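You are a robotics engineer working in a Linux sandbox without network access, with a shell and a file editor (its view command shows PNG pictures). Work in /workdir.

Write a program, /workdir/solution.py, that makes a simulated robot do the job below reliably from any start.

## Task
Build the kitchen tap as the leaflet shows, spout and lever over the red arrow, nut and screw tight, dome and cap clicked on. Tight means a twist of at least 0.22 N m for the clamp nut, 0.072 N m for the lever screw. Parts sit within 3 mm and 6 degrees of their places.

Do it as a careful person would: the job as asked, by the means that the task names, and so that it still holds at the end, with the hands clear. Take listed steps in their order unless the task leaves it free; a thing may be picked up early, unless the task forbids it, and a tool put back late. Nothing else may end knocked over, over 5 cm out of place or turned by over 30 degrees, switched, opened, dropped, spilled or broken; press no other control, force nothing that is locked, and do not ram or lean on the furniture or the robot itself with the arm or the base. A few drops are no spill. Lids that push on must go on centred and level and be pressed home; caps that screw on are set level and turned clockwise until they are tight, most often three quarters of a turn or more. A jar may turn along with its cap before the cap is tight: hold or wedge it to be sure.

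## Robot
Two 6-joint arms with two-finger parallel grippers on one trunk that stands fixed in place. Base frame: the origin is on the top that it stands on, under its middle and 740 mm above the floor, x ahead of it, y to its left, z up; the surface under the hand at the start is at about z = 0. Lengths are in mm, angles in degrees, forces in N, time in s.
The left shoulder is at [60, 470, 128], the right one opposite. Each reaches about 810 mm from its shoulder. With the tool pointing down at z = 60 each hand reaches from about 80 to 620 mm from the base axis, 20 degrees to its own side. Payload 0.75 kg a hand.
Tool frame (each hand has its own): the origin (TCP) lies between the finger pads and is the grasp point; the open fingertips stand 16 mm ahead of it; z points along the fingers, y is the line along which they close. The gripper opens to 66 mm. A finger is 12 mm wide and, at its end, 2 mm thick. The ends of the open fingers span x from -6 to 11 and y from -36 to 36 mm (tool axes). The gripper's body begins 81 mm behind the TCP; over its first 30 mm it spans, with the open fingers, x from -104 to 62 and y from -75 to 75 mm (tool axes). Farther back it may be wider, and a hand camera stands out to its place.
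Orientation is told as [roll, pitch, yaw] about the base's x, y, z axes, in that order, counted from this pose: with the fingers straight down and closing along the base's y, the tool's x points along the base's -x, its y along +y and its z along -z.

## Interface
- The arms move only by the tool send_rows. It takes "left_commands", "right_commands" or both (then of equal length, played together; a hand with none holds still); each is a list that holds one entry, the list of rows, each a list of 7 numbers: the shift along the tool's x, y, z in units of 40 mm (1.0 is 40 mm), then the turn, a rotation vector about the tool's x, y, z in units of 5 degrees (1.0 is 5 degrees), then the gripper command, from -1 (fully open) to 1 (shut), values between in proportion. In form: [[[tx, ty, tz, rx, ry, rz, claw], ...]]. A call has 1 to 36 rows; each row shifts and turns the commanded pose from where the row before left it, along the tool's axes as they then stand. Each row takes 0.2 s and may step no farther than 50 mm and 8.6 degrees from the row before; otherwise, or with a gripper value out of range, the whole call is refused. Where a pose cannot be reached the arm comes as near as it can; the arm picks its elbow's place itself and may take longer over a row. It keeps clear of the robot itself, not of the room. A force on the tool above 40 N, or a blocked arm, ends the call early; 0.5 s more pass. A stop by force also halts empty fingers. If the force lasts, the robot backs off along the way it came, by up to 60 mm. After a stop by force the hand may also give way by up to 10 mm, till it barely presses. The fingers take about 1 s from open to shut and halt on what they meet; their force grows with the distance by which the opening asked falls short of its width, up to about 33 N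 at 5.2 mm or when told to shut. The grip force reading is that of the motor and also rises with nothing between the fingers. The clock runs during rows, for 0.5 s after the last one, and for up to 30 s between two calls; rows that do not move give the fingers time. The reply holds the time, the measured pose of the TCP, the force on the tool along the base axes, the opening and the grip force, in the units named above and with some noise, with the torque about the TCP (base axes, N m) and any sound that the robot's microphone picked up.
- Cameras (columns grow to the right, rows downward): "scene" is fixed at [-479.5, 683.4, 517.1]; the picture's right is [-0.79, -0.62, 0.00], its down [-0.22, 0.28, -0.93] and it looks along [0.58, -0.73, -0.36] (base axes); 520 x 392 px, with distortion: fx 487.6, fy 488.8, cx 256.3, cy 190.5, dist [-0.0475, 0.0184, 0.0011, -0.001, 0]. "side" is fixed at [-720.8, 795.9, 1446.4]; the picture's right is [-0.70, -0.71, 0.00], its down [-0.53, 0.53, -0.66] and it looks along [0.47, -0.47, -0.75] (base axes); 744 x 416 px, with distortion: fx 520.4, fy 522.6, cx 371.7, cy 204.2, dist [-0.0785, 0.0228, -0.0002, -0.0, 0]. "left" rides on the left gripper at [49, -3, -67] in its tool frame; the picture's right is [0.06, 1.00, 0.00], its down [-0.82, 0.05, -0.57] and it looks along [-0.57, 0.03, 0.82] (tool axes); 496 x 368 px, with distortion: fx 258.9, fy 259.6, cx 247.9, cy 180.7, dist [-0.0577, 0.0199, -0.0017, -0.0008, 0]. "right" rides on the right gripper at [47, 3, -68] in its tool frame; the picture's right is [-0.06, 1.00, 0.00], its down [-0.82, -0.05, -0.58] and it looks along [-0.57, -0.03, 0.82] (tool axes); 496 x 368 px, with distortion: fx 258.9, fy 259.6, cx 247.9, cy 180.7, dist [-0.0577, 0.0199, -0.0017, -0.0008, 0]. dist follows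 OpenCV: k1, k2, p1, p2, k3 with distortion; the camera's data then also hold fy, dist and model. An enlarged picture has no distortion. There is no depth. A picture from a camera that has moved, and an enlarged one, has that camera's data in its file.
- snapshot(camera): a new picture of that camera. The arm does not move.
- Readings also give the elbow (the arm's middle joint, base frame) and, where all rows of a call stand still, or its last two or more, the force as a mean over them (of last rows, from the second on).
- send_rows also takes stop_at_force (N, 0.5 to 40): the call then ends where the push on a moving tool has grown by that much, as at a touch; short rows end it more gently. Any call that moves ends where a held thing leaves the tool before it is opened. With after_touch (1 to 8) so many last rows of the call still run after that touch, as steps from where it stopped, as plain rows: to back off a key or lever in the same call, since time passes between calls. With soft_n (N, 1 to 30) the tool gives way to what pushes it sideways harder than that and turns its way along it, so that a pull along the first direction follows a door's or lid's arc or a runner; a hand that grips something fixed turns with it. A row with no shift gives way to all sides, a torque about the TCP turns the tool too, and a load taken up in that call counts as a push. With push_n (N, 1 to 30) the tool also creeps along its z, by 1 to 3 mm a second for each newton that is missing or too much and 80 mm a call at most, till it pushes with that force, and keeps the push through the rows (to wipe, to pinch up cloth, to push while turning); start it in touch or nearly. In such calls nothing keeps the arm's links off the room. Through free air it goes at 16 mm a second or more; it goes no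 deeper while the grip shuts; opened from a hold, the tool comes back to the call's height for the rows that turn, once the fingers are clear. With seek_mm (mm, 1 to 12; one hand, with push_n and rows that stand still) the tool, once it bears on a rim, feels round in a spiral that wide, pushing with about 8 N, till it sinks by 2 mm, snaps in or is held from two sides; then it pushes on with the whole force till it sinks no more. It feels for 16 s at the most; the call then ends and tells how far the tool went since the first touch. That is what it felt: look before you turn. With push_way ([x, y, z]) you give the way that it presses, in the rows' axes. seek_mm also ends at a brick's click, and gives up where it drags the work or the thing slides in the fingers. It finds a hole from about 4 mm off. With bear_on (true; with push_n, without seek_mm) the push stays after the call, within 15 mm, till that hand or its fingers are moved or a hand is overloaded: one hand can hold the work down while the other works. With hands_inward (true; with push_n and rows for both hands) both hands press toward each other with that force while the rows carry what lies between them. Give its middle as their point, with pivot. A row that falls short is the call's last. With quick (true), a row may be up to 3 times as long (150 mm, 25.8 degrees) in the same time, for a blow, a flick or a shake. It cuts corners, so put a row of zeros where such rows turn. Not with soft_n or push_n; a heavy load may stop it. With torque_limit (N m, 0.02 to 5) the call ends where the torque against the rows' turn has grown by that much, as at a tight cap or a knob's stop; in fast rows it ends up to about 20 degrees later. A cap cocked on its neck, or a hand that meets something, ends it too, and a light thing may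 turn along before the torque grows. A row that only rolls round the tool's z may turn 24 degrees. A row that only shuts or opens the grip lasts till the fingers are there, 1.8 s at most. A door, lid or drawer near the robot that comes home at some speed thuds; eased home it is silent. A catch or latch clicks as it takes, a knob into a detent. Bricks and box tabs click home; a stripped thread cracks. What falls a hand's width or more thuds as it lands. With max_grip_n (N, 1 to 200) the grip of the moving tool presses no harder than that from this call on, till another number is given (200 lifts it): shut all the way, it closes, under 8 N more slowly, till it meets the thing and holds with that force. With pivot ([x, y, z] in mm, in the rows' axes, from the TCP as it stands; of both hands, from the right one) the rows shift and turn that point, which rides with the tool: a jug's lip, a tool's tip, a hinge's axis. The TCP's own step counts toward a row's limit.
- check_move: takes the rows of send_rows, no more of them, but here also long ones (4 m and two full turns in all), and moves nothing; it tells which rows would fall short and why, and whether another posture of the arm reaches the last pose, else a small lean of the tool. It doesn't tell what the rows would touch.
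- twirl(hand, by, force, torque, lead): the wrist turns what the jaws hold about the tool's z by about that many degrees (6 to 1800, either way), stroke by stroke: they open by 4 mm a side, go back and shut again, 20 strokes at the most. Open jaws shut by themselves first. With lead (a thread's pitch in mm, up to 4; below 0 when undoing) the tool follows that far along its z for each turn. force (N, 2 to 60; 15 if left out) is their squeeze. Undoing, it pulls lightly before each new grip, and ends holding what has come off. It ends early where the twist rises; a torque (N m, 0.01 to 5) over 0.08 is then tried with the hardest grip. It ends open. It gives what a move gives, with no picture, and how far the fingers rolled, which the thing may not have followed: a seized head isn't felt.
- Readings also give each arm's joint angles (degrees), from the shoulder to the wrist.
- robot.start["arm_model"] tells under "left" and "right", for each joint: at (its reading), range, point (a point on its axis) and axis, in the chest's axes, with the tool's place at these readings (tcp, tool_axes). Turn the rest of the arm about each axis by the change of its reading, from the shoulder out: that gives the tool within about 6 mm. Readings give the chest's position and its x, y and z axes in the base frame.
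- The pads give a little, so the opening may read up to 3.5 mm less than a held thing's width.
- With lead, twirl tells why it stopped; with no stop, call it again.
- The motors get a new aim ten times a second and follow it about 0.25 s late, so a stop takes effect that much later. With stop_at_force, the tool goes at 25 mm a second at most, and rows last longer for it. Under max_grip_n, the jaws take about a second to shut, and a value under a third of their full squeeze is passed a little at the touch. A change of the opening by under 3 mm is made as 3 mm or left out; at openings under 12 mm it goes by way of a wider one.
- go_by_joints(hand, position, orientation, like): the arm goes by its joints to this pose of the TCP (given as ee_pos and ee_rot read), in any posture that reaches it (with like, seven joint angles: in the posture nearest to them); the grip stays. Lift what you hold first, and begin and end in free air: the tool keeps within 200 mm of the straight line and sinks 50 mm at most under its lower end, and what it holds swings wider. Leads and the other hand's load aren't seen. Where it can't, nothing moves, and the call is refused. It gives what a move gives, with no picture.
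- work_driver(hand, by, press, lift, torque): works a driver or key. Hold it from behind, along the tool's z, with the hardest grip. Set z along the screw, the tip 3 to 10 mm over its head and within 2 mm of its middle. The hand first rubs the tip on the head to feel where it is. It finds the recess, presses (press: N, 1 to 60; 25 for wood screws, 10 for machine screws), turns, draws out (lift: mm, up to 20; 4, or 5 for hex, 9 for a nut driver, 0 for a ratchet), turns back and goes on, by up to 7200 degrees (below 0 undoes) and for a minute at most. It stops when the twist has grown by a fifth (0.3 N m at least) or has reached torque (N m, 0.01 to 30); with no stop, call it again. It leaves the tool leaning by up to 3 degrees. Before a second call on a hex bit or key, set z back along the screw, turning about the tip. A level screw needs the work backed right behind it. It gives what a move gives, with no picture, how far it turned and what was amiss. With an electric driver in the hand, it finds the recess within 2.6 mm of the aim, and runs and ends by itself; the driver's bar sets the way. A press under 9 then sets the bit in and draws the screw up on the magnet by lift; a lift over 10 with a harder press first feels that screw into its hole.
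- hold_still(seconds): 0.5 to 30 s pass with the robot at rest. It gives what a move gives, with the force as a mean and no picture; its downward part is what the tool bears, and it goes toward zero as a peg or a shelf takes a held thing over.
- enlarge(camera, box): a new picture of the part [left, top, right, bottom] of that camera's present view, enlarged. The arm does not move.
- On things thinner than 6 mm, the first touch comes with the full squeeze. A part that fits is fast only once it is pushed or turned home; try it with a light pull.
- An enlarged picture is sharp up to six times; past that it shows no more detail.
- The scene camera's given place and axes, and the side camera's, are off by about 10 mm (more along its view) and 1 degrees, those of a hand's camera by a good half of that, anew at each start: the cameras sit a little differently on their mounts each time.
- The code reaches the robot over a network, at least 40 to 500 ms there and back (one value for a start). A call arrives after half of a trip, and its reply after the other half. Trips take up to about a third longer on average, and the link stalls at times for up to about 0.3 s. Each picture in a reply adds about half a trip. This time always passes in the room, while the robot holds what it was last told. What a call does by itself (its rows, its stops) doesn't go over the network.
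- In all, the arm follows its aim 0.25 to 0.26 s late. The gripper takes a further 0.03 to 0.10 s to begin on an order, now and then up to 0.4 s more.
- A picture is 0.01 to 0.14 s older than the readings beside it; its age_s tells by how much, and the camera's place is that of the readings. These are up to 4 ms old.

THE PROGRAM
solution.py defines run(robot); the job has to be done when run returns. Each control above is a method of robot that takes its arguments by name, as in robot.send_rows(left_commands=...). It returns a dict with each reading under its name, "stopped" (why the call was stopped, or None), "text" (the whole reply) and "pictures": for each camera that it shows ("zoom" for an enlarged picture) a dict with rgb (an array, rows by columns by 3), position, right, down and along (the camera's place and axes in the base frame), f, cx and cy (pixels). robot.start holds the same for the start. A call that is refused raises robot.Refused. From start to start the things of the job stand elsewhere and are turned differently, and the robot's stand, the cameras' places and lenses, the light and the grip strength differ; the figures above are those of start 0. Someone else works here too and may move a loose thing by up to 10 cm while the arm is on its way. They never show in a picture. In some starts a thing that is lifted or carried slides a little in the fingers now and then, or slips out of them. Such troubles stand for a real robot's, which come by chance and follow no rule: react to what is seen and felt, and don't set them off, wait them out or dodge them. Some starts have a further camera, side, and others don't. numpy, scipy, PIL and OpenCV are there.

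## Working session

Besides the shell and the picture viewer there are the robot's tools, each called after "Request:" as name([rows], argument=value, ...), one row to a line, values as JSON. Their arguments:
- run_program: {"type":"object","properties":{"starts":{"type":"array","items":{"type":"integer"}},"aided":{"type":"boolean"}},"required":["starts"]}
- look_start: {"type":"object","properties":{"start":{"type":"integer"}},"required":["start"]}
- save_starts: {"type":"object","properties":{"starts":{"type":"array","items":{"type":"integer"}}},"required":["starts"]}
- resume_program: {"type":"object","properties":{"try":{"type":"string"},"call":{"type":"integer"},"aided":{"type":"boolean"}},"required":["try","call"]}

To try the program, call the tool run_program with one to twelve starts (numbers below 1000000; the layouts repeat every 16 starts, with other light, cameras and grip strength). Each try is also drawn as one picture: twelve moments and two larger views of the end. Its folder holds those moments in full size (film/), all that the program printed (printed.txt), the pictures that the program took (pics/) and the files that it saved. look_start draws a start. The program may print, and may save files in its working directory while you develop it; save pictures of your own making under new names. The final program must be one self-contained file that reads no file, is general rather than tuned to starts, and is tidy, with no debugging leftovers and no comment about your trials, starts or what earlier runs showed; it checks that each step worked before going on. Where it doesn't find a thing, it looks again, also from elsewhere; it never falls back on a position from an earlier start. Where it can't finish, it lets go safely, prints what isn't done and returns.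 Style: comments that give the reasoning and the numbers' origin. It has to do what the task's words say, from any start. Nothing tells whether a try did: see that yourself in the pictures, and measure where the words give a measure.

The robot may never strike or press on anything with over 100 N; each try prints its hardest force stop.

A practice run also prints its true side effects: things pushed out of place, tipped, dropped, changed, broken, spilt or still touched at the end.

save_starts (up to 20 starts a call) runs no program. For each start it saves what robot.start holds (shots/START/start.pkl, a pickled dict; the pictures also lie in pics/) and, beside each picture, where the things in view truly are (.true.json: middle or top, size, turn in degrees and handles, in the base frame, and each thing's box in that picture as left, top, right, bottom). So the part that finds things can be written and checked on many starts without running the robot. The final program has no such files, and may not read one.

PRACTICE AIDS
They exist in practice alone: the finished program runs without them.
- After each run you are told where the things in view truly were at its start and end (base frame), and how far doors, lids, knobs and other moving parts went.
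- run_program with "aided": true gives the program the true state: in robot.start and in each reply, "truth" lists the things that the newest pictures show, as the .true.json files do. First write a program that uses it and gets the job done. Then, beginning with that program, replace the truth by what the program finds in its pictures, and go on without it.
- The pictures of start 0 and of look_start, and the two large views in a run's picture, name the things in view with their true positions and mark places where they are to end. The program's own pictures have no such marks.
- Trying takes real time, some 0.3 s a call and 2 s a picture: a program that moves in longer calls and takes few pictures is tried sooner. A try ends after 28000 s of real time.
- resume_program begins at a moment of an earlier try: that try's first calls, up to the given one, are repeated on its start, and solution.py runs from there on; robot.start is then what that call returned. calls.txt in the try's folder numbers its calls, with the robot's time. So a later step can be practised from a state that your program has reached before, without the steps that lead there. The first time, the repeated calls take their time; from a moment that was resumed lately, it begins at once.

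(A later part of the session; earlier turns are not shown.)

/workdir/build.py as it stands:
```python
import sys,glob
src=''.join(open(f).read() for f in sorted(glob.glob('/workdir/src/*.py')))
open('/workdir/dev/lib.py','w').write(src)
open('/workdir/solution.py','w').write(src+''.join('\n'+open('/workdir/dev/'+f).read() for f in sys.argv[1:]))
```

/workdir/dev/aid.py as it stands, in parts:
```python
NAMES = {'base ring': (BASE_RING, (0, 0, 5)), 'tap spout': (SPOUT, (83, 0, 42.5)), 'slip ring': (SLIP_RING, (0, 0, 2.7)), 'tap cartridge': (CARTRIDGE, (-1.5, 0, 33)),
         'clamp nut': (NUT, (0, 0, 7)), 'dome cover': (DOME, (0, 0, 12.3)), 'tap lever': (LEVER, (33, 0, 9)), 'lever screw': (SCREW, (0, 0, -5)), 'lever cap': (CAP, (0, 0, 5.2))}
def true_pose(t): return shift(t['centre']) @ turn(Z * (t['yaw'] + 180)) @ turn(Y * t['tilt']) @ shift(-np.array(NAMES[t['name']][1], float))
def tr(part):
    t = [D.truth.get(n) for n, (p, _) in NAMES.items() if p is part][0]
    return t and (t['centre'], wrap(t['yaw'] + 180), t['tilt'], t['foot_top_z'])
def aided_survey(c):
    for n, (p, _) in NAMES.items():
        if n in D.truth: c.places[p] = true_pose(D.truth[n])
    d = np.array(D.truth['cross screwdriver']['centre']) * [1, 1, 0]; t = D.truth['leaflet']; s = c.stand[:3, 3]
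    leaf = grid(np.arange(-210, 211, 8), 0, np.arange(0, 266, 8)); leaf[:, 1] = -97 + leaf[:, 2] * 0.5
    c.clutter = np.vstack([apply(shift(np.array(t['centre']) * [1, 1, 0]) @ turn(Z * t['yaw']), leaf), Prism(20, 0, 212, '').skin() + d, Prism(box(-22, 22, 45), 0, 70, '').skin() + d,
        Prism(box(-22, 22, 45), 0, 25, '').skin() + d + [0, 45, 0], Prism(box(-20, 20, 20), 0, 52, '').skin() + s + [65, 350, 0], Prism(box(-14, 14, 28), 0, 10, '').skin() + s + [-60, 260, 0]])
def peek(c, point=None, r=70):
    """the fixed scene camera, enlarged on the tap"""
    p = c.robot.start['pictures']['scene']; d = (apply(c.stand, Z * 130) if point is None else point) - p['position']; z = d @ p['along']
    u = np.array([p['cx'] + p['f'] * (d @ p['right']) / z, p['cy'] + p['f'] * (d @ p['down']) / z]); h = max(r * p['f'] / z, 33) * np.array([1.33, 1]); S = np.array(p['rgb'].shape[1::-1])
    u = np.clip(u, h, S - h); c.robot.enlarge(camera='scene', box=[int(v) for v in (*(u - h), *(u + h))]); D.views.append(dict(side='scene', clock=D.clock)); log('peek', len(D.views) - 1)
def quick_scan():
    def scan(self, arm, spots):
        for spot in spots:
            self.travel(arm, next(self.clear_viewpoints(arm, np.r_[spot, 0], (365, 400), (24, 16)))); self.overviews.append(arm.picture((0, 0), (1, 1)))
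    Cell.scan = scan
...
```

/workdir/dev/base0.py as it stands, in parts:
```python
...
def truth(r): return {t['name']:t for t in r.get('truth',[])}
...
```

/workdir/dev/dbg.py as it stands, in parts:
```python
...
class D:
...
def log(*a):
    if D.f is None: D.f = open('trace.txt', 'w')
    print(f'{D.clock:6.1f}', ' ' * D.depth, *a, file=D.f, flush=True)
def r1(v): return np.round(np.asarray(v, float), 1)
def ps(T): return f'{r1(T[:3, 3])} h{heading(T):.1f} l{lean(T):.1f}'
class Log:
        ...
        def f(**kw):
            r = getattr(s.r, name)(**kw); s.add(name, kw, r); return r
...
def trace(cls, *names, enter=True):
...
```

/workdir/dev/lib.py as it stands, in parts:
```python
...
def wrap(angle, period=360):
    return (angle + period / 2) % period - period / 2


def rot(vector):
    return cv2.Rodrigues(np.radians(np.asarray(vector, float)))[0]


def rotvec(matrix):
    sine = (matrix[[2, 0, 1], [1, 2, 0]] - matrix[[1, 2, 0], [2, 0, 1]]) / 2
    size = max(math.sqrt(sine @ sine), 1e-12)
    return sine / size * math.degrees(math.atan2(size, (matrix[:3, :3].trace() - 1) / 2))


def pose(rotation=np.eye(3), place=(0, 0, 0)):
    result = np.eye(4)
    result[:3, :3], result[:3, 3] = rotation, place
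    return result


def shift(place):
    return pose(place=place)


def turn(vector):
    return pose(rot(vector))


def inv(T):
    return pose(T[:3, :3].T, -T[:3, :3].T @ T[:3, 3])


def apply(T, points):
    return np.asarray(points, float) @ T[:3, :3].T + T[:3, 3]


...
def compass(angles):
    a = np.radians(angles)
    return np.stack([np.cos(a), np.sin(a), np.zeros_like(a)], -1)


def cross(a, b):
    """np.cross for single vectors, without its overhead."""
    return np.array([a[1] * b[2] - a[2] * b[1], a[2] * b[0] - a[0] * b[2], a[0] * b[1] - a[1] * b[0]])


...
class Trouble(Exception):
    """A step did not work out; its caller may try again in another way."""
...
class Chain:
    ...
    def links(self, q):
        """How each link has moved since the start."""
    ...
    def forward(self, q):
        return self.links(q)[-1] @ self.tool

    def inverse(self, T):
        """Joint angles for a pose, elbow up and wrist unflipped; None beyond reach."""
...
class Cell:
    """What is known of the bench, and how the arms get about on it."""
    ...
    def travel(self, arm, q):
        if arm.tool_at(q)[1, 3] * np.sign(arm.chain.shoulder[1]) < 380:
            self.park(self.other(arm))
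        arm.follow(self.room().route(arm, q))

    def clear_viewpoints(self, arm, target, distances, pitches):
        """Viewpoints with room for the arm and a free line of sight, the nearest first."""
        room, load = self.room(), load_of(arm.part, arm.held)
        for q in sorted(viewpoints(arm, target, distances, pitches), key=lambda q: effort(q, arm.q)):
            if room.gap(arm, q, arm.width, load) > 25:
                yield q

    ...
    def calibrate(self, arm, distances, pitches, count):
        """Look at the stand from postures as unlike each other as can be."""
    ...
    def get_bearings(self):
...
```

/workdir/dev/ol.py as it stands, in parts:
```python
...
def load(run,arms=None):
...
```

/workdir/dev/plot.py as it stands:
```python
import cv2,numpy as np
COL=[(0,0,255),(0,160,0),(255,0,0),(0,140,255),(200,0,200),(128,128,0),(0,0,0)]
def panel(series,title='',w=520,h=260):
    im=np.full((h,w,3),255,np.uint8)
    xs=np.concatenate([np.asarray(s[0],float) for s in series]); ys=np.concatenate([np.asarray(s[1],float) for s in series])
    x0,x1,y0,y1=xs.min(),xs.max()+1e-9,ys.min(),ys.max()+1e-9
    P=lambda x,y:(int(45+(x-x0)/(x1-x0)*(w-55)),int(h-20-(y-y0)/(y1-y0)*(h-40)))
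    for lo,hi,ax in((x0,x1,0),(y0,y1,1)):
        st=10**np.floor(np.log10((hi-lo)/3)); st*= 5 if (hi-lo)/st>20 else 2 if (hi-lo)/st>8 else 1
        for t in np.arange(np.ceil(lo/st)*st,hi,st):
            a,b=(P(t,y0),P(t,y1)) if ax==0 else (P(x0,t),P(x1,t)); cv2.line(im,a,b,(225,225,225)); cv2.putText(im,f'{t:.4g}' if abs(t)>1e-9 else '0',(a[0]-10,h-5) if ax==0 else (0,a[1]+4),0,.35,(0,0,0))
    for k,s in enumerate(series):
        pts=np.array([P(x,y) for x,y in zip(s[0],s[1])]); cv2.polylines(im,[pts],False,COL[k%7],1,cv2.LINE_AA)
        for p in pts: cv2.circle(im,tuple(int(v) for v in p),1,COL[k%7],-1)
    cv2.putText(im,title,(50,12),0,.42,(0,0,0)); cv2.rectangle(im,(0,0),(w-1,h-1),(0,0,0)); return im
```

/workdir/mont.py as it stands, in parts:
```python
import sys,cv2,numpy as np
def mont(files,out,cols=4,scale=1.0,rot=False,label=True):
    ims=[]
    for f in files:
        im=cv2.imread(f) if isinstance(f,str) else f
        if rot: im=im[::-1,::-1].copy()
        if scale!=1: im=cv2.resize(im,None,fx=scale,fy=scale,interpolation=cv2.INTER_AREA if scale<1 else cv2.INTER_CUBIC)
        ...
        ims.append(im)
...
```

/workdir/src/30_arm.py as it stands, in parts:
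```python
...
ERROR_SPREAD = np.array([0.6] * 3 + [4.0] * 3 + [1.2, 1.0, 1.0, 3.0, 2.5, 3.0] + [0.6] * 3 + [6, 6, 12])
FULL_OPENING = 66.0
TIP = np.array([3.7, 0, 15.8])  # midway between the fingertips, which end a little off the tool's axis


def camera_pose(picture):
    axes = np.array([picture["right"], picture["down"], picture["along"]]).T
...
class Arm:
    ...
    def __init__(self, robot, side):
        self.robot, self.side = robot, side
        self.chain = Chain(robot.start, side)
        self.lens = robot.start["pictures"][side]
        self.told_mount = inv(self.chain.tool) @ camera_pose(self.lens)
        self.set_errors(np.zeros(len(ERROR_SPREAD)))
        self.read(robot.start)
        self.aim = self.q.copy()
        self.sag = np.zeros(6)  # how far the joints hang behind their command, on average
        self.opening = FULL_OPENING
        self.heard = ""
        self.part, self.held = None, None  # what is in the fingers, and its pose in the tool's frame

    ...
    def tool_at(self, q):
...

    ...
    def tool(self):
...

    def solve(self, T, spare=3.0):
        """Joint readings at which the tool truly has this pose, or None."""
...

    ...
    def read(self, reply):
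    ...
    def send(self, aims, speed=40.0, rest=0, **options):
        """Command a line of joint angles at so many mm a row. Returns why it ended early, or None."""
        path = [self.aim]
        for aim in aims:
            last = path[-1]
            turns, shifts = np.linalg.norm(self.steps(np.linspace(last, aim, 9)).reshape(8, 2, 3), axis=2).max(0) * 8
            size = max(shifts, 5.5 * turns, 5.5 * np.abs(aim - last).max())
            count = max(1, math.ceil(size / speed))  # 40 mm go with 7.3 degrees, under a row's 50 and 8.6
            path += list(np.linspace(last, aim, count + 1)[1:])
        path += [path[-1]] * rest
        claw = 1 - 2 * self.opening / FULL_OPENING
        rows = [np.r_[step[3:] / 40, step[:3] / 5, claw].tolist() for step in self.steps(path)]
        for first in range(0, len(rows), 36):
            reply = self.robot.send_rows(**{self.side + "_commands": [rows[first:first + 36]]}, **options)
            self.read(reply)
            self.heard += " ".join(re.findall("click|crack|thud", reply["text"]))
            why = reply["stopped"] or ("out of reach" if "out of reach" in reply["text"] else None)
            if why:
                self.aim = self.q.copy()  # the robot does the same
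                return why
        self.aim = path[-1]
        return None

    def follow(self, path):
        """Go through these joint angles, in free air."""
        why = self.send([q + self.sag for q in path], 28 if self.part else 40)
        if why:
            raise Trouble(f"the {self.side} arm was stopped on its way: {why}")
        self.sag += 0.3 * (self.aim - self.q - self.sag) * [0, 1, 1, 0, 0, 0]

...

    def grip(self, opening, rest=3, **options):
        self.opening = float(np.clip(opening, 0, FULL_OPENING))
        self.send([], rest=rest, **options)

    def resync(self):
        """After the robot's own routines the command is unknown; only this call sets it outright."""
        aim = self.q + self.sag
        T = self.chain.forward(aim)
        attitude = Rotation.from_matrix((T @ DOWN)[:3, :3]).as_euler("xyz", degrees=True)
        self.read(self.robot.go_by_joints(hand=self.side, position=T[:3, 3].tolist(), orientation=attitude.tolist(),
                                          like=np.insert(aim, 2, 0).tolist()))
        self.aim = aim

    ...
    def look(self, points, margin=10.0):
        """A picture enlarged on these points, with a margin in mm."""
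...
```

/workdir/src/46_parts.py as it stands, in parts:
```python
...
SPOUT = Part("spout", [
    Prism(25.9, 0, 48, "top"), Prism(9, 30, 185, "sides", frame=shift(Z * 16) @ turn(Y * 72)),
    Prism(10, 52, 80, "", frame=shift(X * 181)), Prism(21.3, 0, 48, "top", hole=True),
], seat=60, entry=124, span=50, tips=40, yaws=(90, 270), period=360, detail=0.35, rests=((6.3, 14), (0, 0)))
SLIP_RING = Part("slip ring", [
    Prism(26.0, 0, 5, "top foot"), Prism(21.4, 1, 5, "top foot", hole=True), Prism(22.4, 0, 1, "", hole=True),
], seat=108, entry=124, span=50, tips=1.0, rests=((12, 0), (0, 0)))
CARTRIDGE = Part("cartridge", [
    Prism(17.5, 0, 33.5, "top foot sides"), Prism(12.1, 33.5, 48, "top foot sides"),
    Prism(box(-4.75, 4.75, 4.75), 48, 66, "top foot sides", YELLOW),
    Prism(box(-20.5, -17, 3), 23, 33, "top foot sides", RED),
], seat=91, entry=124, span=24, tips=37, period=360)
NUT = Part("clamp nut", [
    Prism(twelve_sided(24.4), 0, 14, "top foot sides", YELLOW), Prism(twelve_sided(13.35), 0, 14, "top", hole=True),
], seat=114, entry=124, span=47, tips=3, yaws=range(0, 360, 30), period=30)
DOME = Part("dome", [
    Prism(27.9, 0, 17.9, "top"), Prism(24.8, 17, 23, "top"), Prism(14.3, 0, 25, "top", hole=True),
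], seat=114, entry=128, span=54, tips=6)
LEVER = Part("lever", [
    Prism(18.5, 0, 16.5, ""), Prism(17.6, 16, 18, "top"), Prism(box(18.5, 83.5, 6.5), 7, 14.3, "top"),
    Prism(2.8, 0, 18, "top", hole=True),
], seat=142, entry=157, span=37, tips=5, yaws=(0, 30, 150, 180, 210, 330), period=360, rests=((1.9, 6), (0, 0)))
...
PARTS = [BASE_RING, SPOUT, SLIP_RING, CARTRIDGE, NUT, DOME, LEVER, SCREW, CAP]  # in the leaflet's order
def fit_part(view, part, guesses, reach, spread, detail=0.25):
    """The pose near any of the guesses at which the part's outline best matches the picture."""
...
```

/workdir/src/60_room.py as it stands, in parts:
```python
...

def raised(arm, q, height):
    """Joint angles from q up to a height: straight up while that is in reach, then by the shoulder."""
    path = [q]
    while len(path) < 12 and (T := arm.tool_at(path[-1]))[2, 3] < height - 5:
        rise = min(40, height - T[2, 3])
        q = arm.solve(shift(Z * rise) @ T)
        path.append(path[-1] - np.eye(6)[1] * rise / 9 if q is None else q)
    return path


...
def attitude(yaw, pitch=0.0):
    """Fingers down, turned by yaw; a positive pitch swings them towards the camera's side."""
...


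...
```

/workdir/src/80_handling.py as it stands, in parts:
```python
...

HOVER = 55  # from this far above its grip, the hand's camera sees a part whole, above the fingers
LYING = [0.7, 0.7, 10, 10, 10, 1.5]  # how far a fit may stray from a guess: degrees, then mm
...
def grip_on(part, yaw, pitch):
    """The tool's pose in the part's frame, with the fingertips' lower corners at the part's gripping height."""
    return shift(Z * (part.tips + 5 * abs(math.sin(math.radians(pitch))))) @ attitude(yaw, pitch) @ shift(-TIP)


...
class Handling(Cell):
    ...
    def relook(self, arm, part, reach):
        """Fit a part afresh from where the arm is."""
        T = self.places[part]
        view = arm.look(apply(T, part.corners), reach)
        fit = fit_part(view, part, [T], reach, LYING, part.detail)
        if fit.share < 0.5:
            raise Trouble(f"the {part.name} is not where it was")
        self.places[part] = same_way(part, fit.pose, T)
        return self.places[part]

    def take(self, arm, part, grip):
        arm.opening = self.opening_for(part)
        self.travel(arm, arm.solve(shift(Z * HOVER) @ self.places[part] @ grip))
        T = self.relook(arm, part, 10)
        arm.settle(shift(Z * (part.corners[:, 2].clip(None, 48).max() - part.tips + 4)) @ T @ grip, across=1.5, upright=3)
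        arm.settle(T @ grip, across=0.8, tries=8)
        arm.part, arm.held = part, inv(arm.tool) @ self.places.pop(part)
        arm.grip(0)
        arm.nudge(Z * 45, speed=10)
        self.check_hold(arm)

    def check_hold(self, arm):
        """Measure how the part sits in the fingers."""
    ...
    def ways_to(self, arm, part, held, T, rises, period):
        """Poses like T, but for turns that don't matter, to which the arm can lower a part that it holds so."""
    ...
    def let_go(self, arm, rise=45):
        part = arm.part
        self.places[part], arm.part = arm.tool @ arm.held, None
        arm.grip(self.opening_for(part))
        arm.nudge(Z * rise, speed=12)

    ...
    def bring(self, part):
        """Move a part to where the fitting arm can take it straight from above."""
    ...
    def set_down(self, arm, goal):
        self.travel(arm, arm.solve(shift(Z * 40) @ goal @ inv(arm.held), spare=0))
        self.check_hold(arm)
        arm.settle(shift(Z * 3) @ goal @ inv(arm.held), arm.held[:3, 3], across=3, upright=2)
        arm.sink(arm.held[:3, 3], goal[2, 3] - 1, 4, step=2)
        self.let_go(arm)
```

View /workdir/v/a.png

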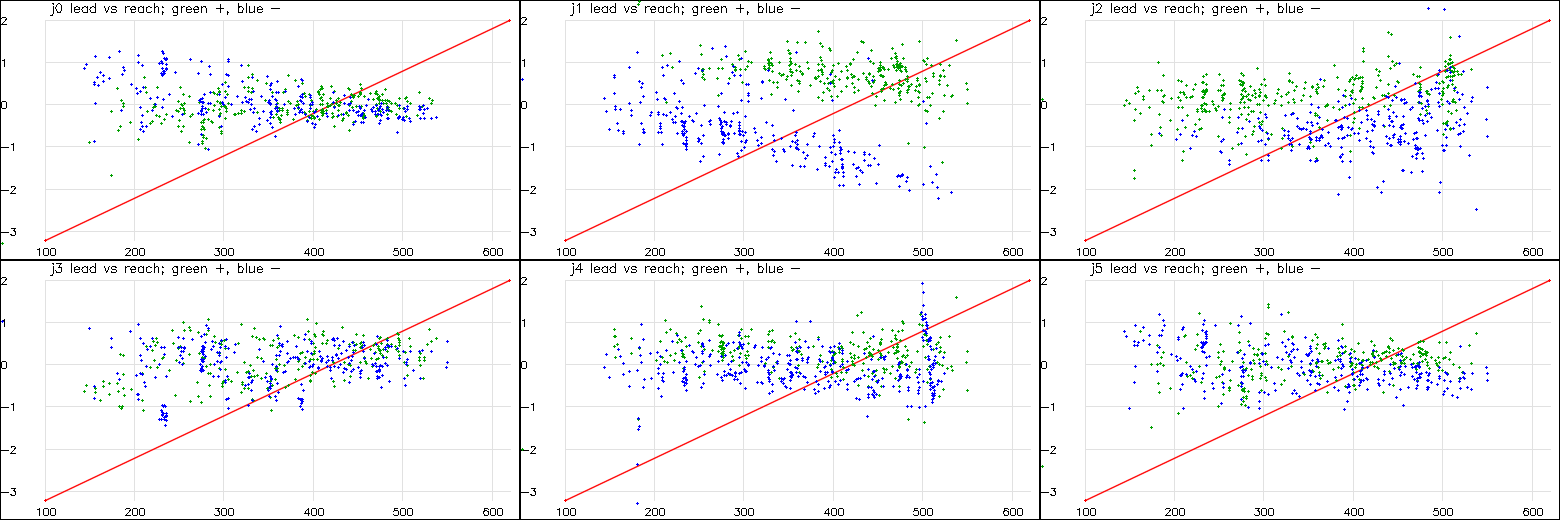

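```bash
cd /workdir
python3 - <<'EOF'
import re
s=open('src/30_arm.py').read()
a=s.index('    def follow(self, path):'); b=s.index('    def grip(self')
new='''    def hoist(self, q):
        """A command that leaves the tool no lower than q has it, whichever way the shoulder came."""
        return q - SHOULDER * math.hypot(*(apply(self.tool_at(q), self.chain.wrist_in_tool) - self.chain.shoulder)[:2]) / 200

    def follow(self, path):
        """Go through these joint angles, in free air."""
        why = self.send([self.hoist(q) for q in path], 28 if self.part else 40)
        if why:
            raise Trouble(f"the {self.side} arm was stopped on its way: {why}")

    def levers(self, point):
        """How the tool turns and a point of it moves for a degree of each joint."""
        at, columns = apply(self.tool, point), []
        for link, axis, on_axis in zip(self.chain.links(self.q + self.zeros), self.chain.axes, self.chain.points):
            axis = (self.base @ link)[:3, :3] @ axis
            columns.append(np.r_[axis, np.radians(cross(axis, at - apply(self.base @ link, on_axis)))])
        return np.array(columns).T

    def change_for(self, move, twist=(0, 0, 0), point=TIP):
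        """The change of joint angles that shifts a point of the tool and turns the tool about it."""
        at = apply(self.tool, point)
        now, then = (self.chain.inverse(inv(self.base) @ T @ self.tool)
                     for T in (np.eye(4), shift(at + move) @ turn(twist) @ shift(-at)))
        if now is None or then is None:
            raise Trouble(f"the {self.side} arm is at the end of its reach")
        return wrap(then - now)

    def nudge(self, move, twist=(0, 0, 0), point=TIP, speed=6.0):
        """A fine move, with each joint's slack taken up beforehand.

        The shoulder is not taken back: on the forward side of its play its friction bears a push,
        on the other side it gives way at once and tilts the tool.
        """
        change = self.change_for(move, twist, point)
        if change[1] < 0:
            levers = self.levers(point) * np.c_[[1, 1, 1, 2, 2, 0.5]]
            change = np.insert(np.linalg.lstsq(np.delete(levers, 1, 1), levers @ change, rcond=None)[0], 1, 0)
        way = np.sign(change) * (np.abs(change) > PLAY * FINE)
        take_up = np.where(way, way * PLAY - self.slack, 0)
        take_up[1] = max(0, self.q[1] - self.aim[1] - 0.4)
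        return self.send([self.aim + change + take_up], speed)

    def miss(self, T, point=TIP):
        return apply(T, point) - apply(self.tool, point), rotvec(T @ inv(self.tool))

    def settle(self, T, point=TIP, across=0.5, upright=1.0, tries=14):
        """Come down on a pose from above, till a point of the tool is within so many mm of its place."""
        for _ in range(tries):
            move, twist = self.miss(T, point)
            if math.hypot(*move[:2]) < across and move[2] > -upright and np.linalg.norm(twist) < 0.5 + across / 2:
                return True
            gain = 0.8 if move[2] < -8 else 0.6
            self.nudge(np.minimum(move, [99, 99, 0]) * gain, twist * gain, point)
        return False

    def lift(self, rise):
        path = raised(self, self.q, self.tool[2, 3] + rise, 12)
        return self.send([self.hoist(q) for q in path[1:]], 14)

'''
s=s[:a]+new+s[b:]
s=s.replace('''        self.sag = np.zeros(6)  # how far the joints hang behind their command, on average
''','''        self.slack = np.zeros(6)  # where in its play each joint's command lies
''')
s=s.replace('''        self.aim = path[-1]
        return None
''','''        self.aim = path[-1]
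        for step in np.diff(path, axis=0):
            self.slack = np.clip(self.slack + step, -PLAY, PLAY)
        return None
''')
s=s.replace("aim = self.q + self.sag","aim = self.hoist(self.q)")
s=s.replace('''FULL_OPENING = 66.0
''','''FULL_OPENING = 66.0
SHOULDER = np.eye(6)[1]
PLAY = np.array([0.1, 0, 0.3, 0.18, 0.28, 0.25])
FINE = 0.15
''')
open('src/30_arm.py','w').write(s)
s=open('src/60_room.py').read()
s=s.replace("def raised(arm, q, height):","def raised(arm, q, height, step=40):").replace("min(40, height","min(step, height").replace("np.eye(6)[1] * rise","SHOULDER * rise")
open('src/60_room.py','w').write(s)
EOF
cat > dev/x3.py <<'EOF'
def main(robot):
    global PLAY
    c = Cell(robot); arm = c.arms[0]; rng = np.random.default_rng(0); P0 = PLAY.copy(); R = []
    for k in range(18):
        PLAY = P0 * (0, 0.6, 1.2)[k % 3]
        r = (450, 510, 535)[k // 3 % 3]
        T = pose(attitude(rng.uniform(-120, 30))[:3, :3], arm.chain.shoulder * [1, 1, 0] + compass(rng.uniform(-52, -48)) * r + Z * (150, 180)[k // 9])
        arm.follow([arm.solve(shift(Z * 20) @ T)]); rec = [np.r_[arm.miss(T)]]; n = D.calls
        arm.settle(T, across=0.4); rec.append(np.r_[arm.miss(T)]); n = D.calls - n
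        for i in range(7):
            move, twist = arm.miss(T); arm.nudge(np.r_[move[:2] * .5, -1.5], twist * .3); rec.append(np.r_[arm.miss(T)])
        arm.lift(40); rec.append(np.r_[arm.miss(T)])
        R.append((k % 3, n, np.array(rec)))
    pickle.dump(R, open('R.pkl', 'wb'))
EOF
python3 build.py dbg.py x3.py
```

```text
(no output)
```

Request:
run_program(starts=[28,16], aided=true)

```text
start 28: the program ran to its end; ended at 389 s after 311 calls; force stops 0; side effects: none; picture: runs/013_start28/film.png
truly, at the start (base frame, mm): base ring middle [155.0, 192.0, 5.0], turned 0.0 degrees; tap spout middle [340.0, 263.0, 43.0], turned -90.0 degrees; slip ring middle [215.0, 270.0, 15.0], turned -90.0 degrees; tap cartridge middle [426.0, 117.0, 33.0], turned 22.0 degrees; tap lever middle [397.0, -16.0, 7.0], turned 29.0 degrees; clamp nut middle [366.0, -356.0, 7.0], turned -152.0 degrees; dome cover middle [217.0, -118.0, 12.0], turned 3.0 degrees; lever screw middle [195.0, -7.0, 3.0], turned 70.0 degrees; lever cap middle [345.0, -255.0, 5.0], turned -147.0 degrees; cross screwdriver middle [409.0, -235.0, 106.0], turned 92.0 degrees; leaflet middle [597.0, 130.0, 133.0], turned -83.0 degrees
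truly, at the end (base frame, mm): base ring middle [155.0, 192.0, 5.0], turned 0.0 degrees; tap spout middle [340.0, 263.0, 43.0], turned -90.0 degrees; slip ring middle [215.0, 270.0, 15.0], turned -90.0 degrees; tap cartridge middle [426.0, 117.0, 33.0], turned 22.0 degrees; tap lever middle [397.0, -16.0, 7.0], turned 29.0 degrees; clamp nut middle [366.0, -356.0, 7.0], turned -152.0 degrees; dome cover middle [217.0, -118.0, 12.0], turned 3.0 degrees; lever screw middle [195.0, -7.0, 3.0], turned 70.0 degrees; lever cap middle [345.0, -255.0, 5.0], turned -147.0 degrees; cross screwdriver middle [409.0, -235.0, 106.0], turned 92.0 degrees; leaflet middle [597.0, 130.0, 133.0], turned -83.0 degrees

start 16: the program ran to its end; ended at 380 s after 326 calls; force stops 0; side effects: none; picture: runs/013_start16/film.png
truly, at the start (base frame, mm): base ring middle [141.0, 1.0, 5.0], turned -170.0 degrees; tap spout middle [290.0, 313.0, 43.0], turned -90.0 degrees; slip ring middle [165.0, 322.0, 15.0], turned -89.0 degrees; tap cartridge middle [228.0, -172.0, 33.0], turned -131.0 degrees; tap lever middle [315.0, -24.0, 7.0], turned -67.0 degrees; clamp nut middle [339.0, 98.0, 7.0], turned 77.0 degrees; dome cover middle [39.0, -275.0, 12.0], turned 120.0 degrees; lever screw middle [152.0, 98.0, 4.0], turned -6.0 degrees; lever cap middle [241.0, -255.0, 5.0], turned 145.0 degrees; cross screwdriver middle [359.0, -185.0, 106.0], turned 92.0 degrees; leaflet middle [508.0, 69.0, 133.0], turned -84.0 degrees
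truly, at the end (base frame, mm): base ring middle [141.0, 1.0, 5.0], turned -170.0 degrees; tap spout middle [290.0, 313.0, 43.0], turned -90.0 degrees; slip ring middle [165.0, 322.0, 15.0], turned -89.0 degrees; tap cartridge middle [228.0, -172.0, 33.0], turned -131.0 degrees; tap lever middle [315.0, -24.0, 7.0], turned -67.0 degrees; clamp nut middle [339.0, 98.0, 7.0], turned 77.0 degrees; dome cover middle [39.0, -275.0, 12.0], turned 120.0 degrees; lever screw middle [152.0, 98.0, 4.0], turned -6.0 degrees; lever cap middle [241.0, -255.0, 5.0], turned 145.0 degrees; cross screwdriver middle [359.0, -185.0, 106.0], turned 92.0 degrees; leaflet middle [508.0, 69.0, 133.0], turned -84.0 degrees
```

```bash
cd /workdir && cat > /tmp/p.py <<'EOF'
import sys; sys.path.insert(0,'/workdir/dev'); sys.path.insert(0,'/workdir')
from ol import *
from plot import *
R=[x for r in sys.argv[1:] for x in pickle.load(open(r+'/R.pkl','rb'))]; ims=[]; Q=rot(Z*-50)
for v in range(3):
    r=[x for x in R if x[0]==v]; A=np.array([x[2] for x in r]); A=np.concatenate([A[...,:3]@Q,A[...,3:]@Q],-1)
    print(v,[x[1] for x in r],'\n hover',A[:,0].mean(0),A[:,0].std(0),'\n settled',A[:,1].mean(0),A[:,1].std(0),'\n sink',A[:,2:-1].mean((0,1)),A[:,2:-1].std((0,1)),'\n lift',(A[:,-1]-A[:,-2]).mean(0),(A[:,-1]-A[:,-2]).std(0))
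    for k,t in((0,'radial'),(1,'tang'),(2,'z'),(4,'pitch')): ims.append(panel([(np.arange(8),a[1:-1,k]) for a in A],f'{v} {t}',390,200))
mont(ims,'v/a.png',4)
EOF
python3 /tmp/p.py runs/013_*; sed -n 14,50p runs/013_start16/trace.txt | cut -c1-130
```

```text
0 [3, 5, 4, 12, 3, 7, 7, 10, 3, 11, 4, 8] 
 hover [  2.63  -1.55 -41.43   0.05   2.54  -0.25] [1.59 1.48 7.92 0.16 0.94 0.33] 
 settled [ 0.03  0.    1.66  0.02 -0.21 -0.01] [0.19 0.25 1.08 0.09 0.11 0.13] 
 sink [-0.16  0.04  6.67  0.01 -0.25 -0.  ] [0.46 0.6  3.18 0.13 0.24 0.15] 
 lift [  1.99  -0.44 -45.97   0.04   1.39   0.01] [0.77 0.71 7.05 0.13 0.77 0.04]
1 [10, 14, 3, 5, 13, 14, 4, 5, 4, 6, 10, 6] 
 hover [  0.56  -0.24 -29.54   0.07   1.1   -0.21] [0.82 1.51 2.2  0.12 0.22 0.37] 
 settled [ 0.01 -0.03  1.5   0.08 -0.3  -0.  ] [0.23 0.22 1.01 0.1  0.44 0.13] 
 sink [-0.06 -0.08  6.29  0.   -0.34 -0.  ] [0.42 0.41 3.32 0.11 0.5  0.12] 
 lift [  2.21  -0.58 -44.81   0.03   1.25  -0.03] [1.02 0.48 5.25 0.13 0.81 0.07]
2 [4, 14, 14, 11, 14, 14, 9, 9, 14, 12, 13, 14] 
 hover [  0.79  -1.04 -31.29   0.03   1.28   0.24] [0.9  1.8  4.14 0.17 0.45 0.44] 
 settled [ 0.38 -0.17  2.54 -0.09 -0.42  0.05] [0.61 0.59 1.2  0.18 0.41 0.2 ] 
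 sink [-0.42  0.17  7.28  0.03 -0.27  0.02] [0.61 0.62 3.27 0.14 0.38 0.19] 
 lift [  2.19  -0.5  -45.33   0.04   1.37   0.03] [1.29 0.42 6.8  0.1  0.97 0.14]
  21.8  . [ 0.5  0.7 -2. ] [ 0.2 -0.  -0. ] got [-0.   0.4 -2.1] at [338.3 118.4 135.5] F [ 1. -0.  2.] M [0.15 0.1  0.01] w 66.1
  22.9  . [ 0.5  0.5 -0.8] [ 0.2 -0.  -0. ] got [ 0.7  2.4 -2.2] at [338.9 120.8 133.2] F [-2.  3. -0.] M [-0.08  0.    0.04] w 66
  23.9  . [ 0.1 -0.9  0. ] [-0.3 -0.1  0.1] got [ 1.  -1.8  0.1] at [339.9 118.9 133.3] F [0. 1. 1.] M [ 0.18  0.08 -0.02] w 66.1
  24.8  . [-0.5  0.2  0. ] [ 0.   0.1 -0. ] got [-0.9 -0.5 -0.2] at [339.  118.4 133.1] F [-1.  2. -0.] M [-0.13 -0.07 -0.04] w 66
  25.8  . [0.  0.5 0. ] [-0.  -0.  -0.1] got [-0.1 -0.1  0. ] at [338.9 118.3 133.1] F [-1. -1.  1.] M [-0.09 -0.05 -0.02] w 66.1
  26.7  . [0.1 0.5 0. ] [-0. -0. -0.] got [0. 0. 0.] at [338.9 118.3 133.1] F [-0.  0.  1.] M [-0.11 -0.01  0.03] w 66.1
  27.6  . [0.1 0.5 0. ] [-0. -0. -0.] got [-1.5  1.9  0. ] at [337.4 120.3 133.1] F [-4.  5. -2.] M [-0.18 -0.1   0.02] w 66.1
  28.6  . [ 1.  -0.6  0. ] [-0.3 -0.2  0.2] got [ 1.9 -1.2 -0. ] at [339.3 119.  133.1] F [-1.  1.  2.] M [0.15 0.11 0.  ] w 66.1
  28.6  settle True 10 [-0.3  0.2  1.1] [ 0.1 -0.1  0. ]
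  29.5  . [-0.1  0.1 -1.5] [ 0. -0.  0.] got [ 0.7  0.2 -0.8] at [340.1 119.2 132.3] F [ 1. -2.  2.] M [ 0.    0.1  -0.03] w 66.1
  30.5  . [-0.5 -0.  -1.5] [ 0.  0. -0.] got [-0.1  0.2 -0.8] at [340.  119.4 131.5] F [ 0. -2.  3.] M [ 0.12  0.13 -0.05] w 66.1
  31.4  . [-0.5 -0.1 -1.5] [ 0. -0. -0.] got [-0.3  0.2 -1.9] at [339.7 119.6 129.6] F [ 1. -1.  3.] M [0.14 0.14 0.01] w 66.1
  32.4  . [-0.3 -0.2 -1.5] [ 0. -0. -0.] got [-0.4  0.3 -1.5] at [339.3 119.9 128.1] F [ 2. -0.  2.] M [0.09 0.16 0.  ] w 66.1
  33.3  . [-0.1 -0.4 -1.5] [-0. -0. -0.] got [ 0.3 -0.4 -0.1] at [339.6 119.5 128. ] F [ 2. -1.  2.] M [0.07 0.12 0.  ] w 66.1
  34.3  . [-0.3 -0.2 -1.5] [ 0.  0. -0.] got [-0.5 -0.1 -1.7] at [339.1 119.4 126.3] F [ 0. -1.  3.] M [0.12 0.13 0.02] w 66.1
  35.2  . [-0.  -0.1 -1.5] [ 0.  0. -0.] got [-0.5  0.4 -2.1] at [338.6 119.8 124.2] F [ 2. -1.  3.] M [0.16 0.15 0.  ] w 66.1
  42.7  . [  0.5  -0.2 -24.4] [0.9 0.7 0.5] got [  1.9   0.3 -13.6] at [356.8 134.2 151.1] F [ 1. -1.  3.] M [0.11 0.17 0.  ] w 66
  44.0  . [ -1.1  -0.4 -13.5] [ 0.9  1.1 -0.2] got [ -1.7  -0.6 -13.9] at [355.1 133.6 137.2] F [-1.  0.  2.] M [0.03 0.02 0.02] w
  45.0  . [ 0.2  0.1 -1.8] [0.2 0.1 0.1] got [-0.4 -0.5 -1.6] at [354.6 133.1 135.6] F [ 0. -2.  3.] M [ 0.14  0.14 -0.01] w 66.1
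  46.0  . [ 0.5  0.4 -0.8] [0.1 0.  0.2] got [ 1.   0.8 -2.7] at [355.7 133.9 132.9] F [-3.  4.  0.] M [-0.14 -0.08 -0.04] w 66.1
  46.0  settle True 4 [-0.2 -0.2  1.3] [-0.3  0.1  0.1]
  46.9  . [-0.1 -0.1 -1.5] [-0.1  0.   0. ] got [-0.4 -0.4  0. ] at [355.3 133.6 132.9] F [1. 0. 3.] M [ 0.19  0.08 -0.02] w 66.1
  47.9  . [ 0.1  0.1 -1.5] [-0.  -0.1 -0.1] got [ 0.3 -0.1 -0.8] at [355.6 133.5 132.1] F [ 1. -2.  3.] M [0.14 0.13 0.01] w 66.1
  48.8  . [-0.1  0.1 -1.5] [ 0. -0.  0.] got [ 0.   0.2 -1.4] at [355.6 133.7 130.7] F [ 1. -1.  2.] M [0.14 0.13 0.01] w 66.1
  49.8  . [-0.1  0.  -1.5] [ 0. -0.  0.] got [-0.2  0.2 -1.9] at [355.4 133.9 128.8] F [-0. -1.  2.] M [0.14 0.11 0.06] w 66.1
  50.7  . [ 0.  -0.1 -1.5] [-0.  -0.1  0. ] got [ 0.4 -0.5 -1.1] at [355.8 133.3 127.7] F [ 0. -1.  3.] M [0.11 0.12 0.01] w 66.1
  51.7  . [-0.2  0.2 -1.5] [ 0.  -0.  -0.1] got [-0.4  0.5 -3.1] at [355.4 133.9 124.6] F [ 1. -3.  3.] M [0.1  0.15 0.01] w 66.1
  52.6  . [ 0.  -0.1 -1.5] [ 0. -0.  0.] got [ 0.2 -0.3 -0.3] at [355.6 133.5 124.3] F [ 1. -2.  4.] M [0.1  0.12 0.04] w 66.1
  58.3  . [  0.9  -2.9 -36.4] [ 2.1  1.5 -0.5] got [  3.1  -4.5 -31.4] at [392.8  85.7 148.3] F [ 0. -1.  2.] M [0.12 0.11 0.05] w
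  59.5  . [ -1.5   0.7 -11.3] [0.8 0.5 0.3] got [ -2.    0.4 -10.7] at [390.8  86.1 137.6] F [ 1. -1.  3.] M [ 0.1   0.14 -0.01] w
  60.4  . [ 0.1  0.3 -2. ] [-0.   0.   0.2] got [ 0.2 -0.5 -2.3] at [391.   85.6 135.3] F [ 3. -2.  3.] M [0.12 0.14 0.02] w 66.1
  61.4  . [-0.1  0.6 -0.7] [-0.   0.1 -0. ] got [-0.   0.4 -1.9] at [391.   86.  133.4] F [ 1. -1.  4.] M [0.14 0.14 0.  ] w 66.1
  62.3  . [-0.   0.3  0. ] [-0.  0. -0.] got [-0.2  0.2 -1. ] at [390.8  86.2 132.4] F [ 2. -2.  3.] M [0.13 0.15 0.  ] w 66.1
  62.3  settle True 5 [0.1 0.3 1.8] [-0.2  0.  -0. ]
  63.2  . [ 0.1  0.2 -1.5] [-0.1  0.  -0. ] got [-0.5  0.2 -2.3] at [390.2  86.4 130.1] F [-1.  2.  1.] M [-0.07 -0.01 -0.03] w 66
  64.2  . [ 0.3  0.  -1.5] [-0.1 -0.  -0. ] got [-0.   0.1 -0.5] at [390.2  86.5 129.6] F [-1.  0.  2.] M [ 0.07  0.06 -0.01] w 66
  65.1  . [ 0.3 -0.  -1.5] [-0.1 -0.  -0. ] got [ 0.2 -0.1 -0.6] at [390.4  86.4 129. ] F [ 0. -2.  3.] M [ 0.14  0.14 -0.02] w 66
```

View /workdir/v/a.png

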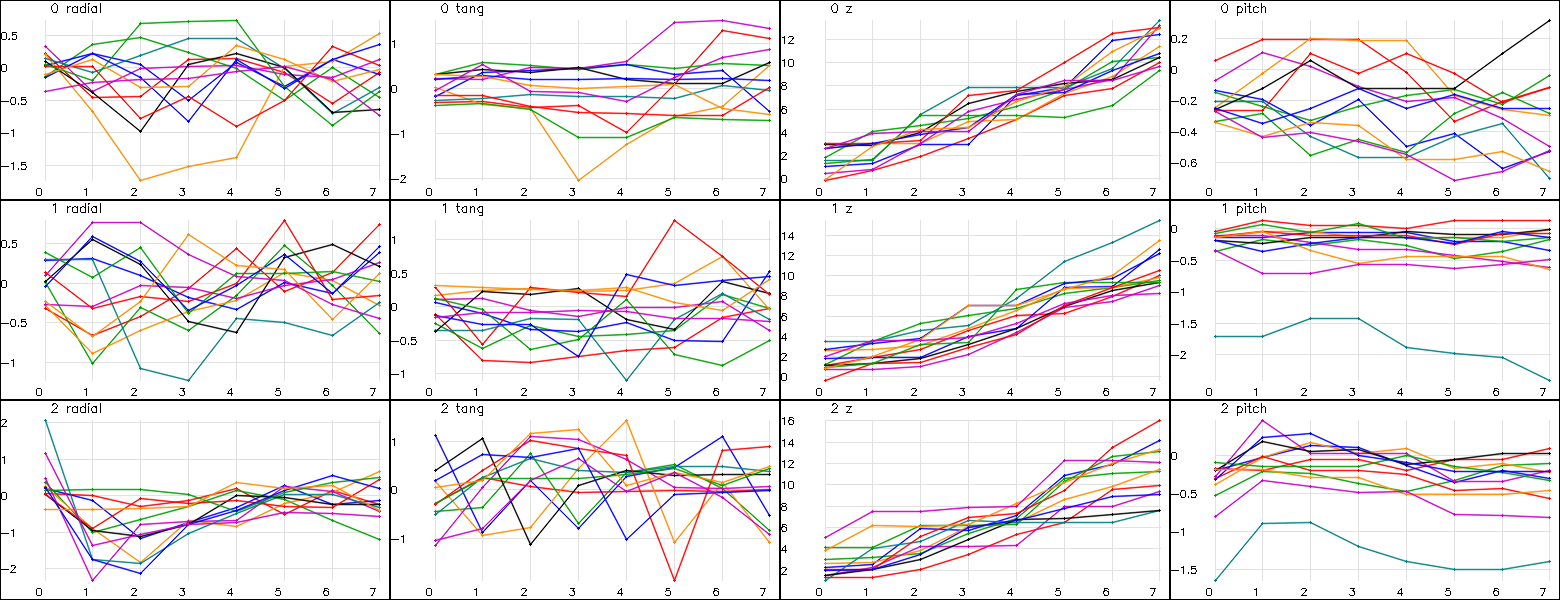

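```bash
cd /workdir
python3 - <<'EOF'
s=open('src/30_arm.py').read()
s=s.replace('''        self.slack = np.zeros(6)  # where in its play each joint's command lies
''','').replace('''        for step in np.diff(path, axis=0):
            self.slack = np.clip(self.slack + step, -PLAY, PLAY)
''','').replace('''PLAY = np.array([0.1, 0, 0.3, 0.18, 0.28, 0.25])
FINE = 0.15
''','')
a=s.index('    def nudge('); b=s.index('    def lift(')
s=s[:a]+'''    def nudge(self, move, twist=(0, 0, 0), point=TIP, speed=6.0):
        """A fine move that never takes the shoulder back.

        On the forward side of its play the shoulder's friction bears a push; on the other side
        it gives way at once and tilts the tool.
        """
        change = self.change_for(move, twist, point)
        if change[1] < 0:
            levers = self.levers(point) * np.c_[[1, 1, 1, 2, 2, 0.5]]
            change = np.insert(np.linalg.lstsq(np.delete(levers, 1, 1), levers @ change, rcond=None)[0], 1, 0)
        change[1] += max(0, self.q[1] - self.aim[1] - 0.4)
        return self.send([self.aim + change], speed)

    def miss(self, T, point=TIP):
        return apply(T, point) - apply(self.tool, point), rotvec(T @ inv(self.tool))

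    def settle(self, T, point=TIP, across=0.5, upright=2.0, tries=14):
        """Come down on a pose from above, till a point of the tool is within so many mm of its place."""
        for _ in range(tries):
            move, twist = self.miss(T, point)
            if math.hypot(*move[:2]) < across and move[2] > -upright and np.linalg.norm(twist) < 0.6 + across / 2:
                return True
            gain = 0.8 if move[2] < -8 else 0.55
            move[2] = min(0, move[2] + 1.2)  # the arm creeps on by that much
            self.nudge(move * gain, twist * gain, point)
        return False

    def sink(self, T, point, step, force):
        """Lower a point of the tool onto its place in T, or till Fz reads that force. Returns the mm left."""
        behind = 0.0
        while True:
            move, twist = self.miss(T, point)
            if move[2] > -0.5 or self.force[2] > force or behind > 4 + force / 2:
                return -move[2]
            down = min(step, 0.3 - move[2])
            aside = (move - move.clip(-0.2, 0.2)).clip(-1.2, 1.2) / 2  # a stuck joint that is pushed on jumps
            if self.nudge(np.r_[aside[:2], -down], twist.clip(-1, 1) * 0.3, point):
                return -self.miss(T, point)[0][2]
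            behind = max(0.0, 0.9 * behind + down - (self.miss(T, point)[0][2] - move[2]))

    def press(self, point, force):
        """Bear straight down till Fz reads that force. Shoulder and elbow give about 0.25 degrees per N m."""
        for _ in range(12):
            if self.force[2] > force - 1:
                break
            torques = -np.degrees(self.levers(point)[5]) / 1000 * min(6, force - self.force[2])
            if self.send([self.aim + torques * [0, 0.12, 0.25, 0, 0, 0]], 4):
                break

'''+s[b:]
open('src/30_arm.py','w').write(s)

s=open('src/80_handling.py').read()
s=s.replace('''attitude(yaw, pitch) @ shift(-TIP)''','''attitude(yaw, pitch) @ shift(-TIP * (Z if part is NUT else 1))''')
s=s.replace('''        fit = fit_part(view, part, [T], reach, LYING, part.detail)
''','''        guesses = [T @ turn(Z * yaw) for yaw in ((0, 10, 20) if part is NUT else (0,))]
        fit = fit_part(view, part, guesses, reach, LYING, part.detail)
''')
s=s.replace('''        arm.settle(T @ grip, across=0.8, tries=8)
''','''        arm.sink(shift(Z * 0.5) @ T @ grip, TIP, 6, arm.force[2] + 5)
''').replace("across=1.5, upright=3","across=1.0, upright=3").replace("arm.nudge(Z * 45, speed=10)","arm.lift(35)").replace("arm.nudge(Z * rise, speed=12)","arm.lift(rise)")
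s=s.replace("arm.sink(arm.held[:3, 3], goal[2, 3] - 1, 4, step=2)","arm.sink(shift(-Z) @ goal @ inv(arm.held), arm.held[:3, 3], 2, arm.force[2] + 3)")
s=s.replace("HOVER = 55 ","HOVER = 45 ")
s+='''
    def hover(self, arm, T, rise):
        """Go to above a pose, with the shoulder so far back that it need only come forward from there."""
        high, low = arm.solve(shift(Z * rise) @ T, 0), arm.solve(T, 0)
        if high is None or low is None:
            raise Trouble(f"the {arm.side} arm cannot get there")
        high[1] = min(high[1], low[1])
        self.travel(arm, high)
'''
open('src/80_handling.py','w').write(s)
s=open('src/46_parts.py').read()
s=s.replace("seat=60, entry=124, span=50, tips=40","seat=59, entry=124, span=50, tips=41.5").replace("seat=108","seat=107").replace("seat=91","seat=89")
open('src/46_parts.py','w').write(s)
EOF
cat > dev/x2.py <<'EOF'
quick_scan(); trace(Arm, 'press')
def main(robot):
    c = Handling(robot); c.fitted = []; c.get_bearings(); aided_survey(c); arm = c.fitter = c.arms[0]
    c.calibrate(arm, (170, 200), (0, 12, 24), 5)
    log(ps(c.stand), [a.errors for a in c.arms])
    for part in PARTS[:7]:
        log('=====', part.name, tr(part))
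        for n, (p, _) in NAMES.items():
            if p not in c.fitted and n in D.truth: c.places[p] = true_pose(D.truth[n])
        home = c.stand @ shift(Z * part.seat); top = 124 if CARTRIDGE not in c.fitted else 157; rise = top + 16 - part.seat
        for k in range(2):
            grips = [g for g in c.grips(arm, part, c.places[part], (0,) if part is not SPOUT else (0, 10, -10))[:8] if c.ways_to(arm, part, inv(g), home, (0, rise), part.period)]
            if grips: break
            c.bring(part)
        c.take(arm, part, grips[0])
        goal = c.ways_to(arm, part, arm.held, home, (0, rise - 8), part.period)[0]
        at = lambda z: shift(Z * (z - part.seat)) @ goal @ inv(arm.held)
        c.hover(arm, at(top - 10), 24); c.check_hold(arm); pt = arm.held[:3, 3]
        arm.settle(at(top + 3), pt); peek(c); idle = arm.force[2]
        arm.sink(at(part.entry + 4), pt, 4, idle + 5)
        arm.sink(at(part.entry - 5), pt, 2, idle + 5)
        arm.sink(at(part.seat + 5), pt, 5, idle + 7)
        arm.sink(at(part.seat - 8), pt, 2, idle + 7); peek(c)
        if part in (CARTRIDGE, DOME, LEVER, SPOUT): arm.press(pt, idle + (26 if part is DOME else 18)); log('pressed', r1(apply(arm.tool, pt)), arm.force, ps(arm.tool)); peek(c)
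        try: c.check_hold(arm)
        except Trouble: pass
        if part is NUT:
            for k in range(2):
                r = robot.twirl(hand='left', by=900, force=20, torque=0.3, lead=1.5); arm.read(r); log('twirled', ps(arm.tool), arm.width, arm.q, arm.force); peek(c); log(tr(part))
            arm.resync(); log('resynced', ps(arm.tool), arm.force)
        c.let_go(arm, 55)
        c.fitted.append(part)
        c.travel(arm, next(c.clear_viewpoints(arm, home[:3, 3], (200 if part is not SPOUT else 280,), (-25,))))
        v = arm.look(apply(home, part.corners), 15); f = fit_part(v, part, [goal], 12, [3, 3, 10, 1, 1, 10], part.detail); log('RESULT', part.name, ps(inv(c.stand) @ f.pose), tr(part), arm.heard)
EOF
python3 build.py dbg.py aid.py x2.py
```

```text
(no output)
```

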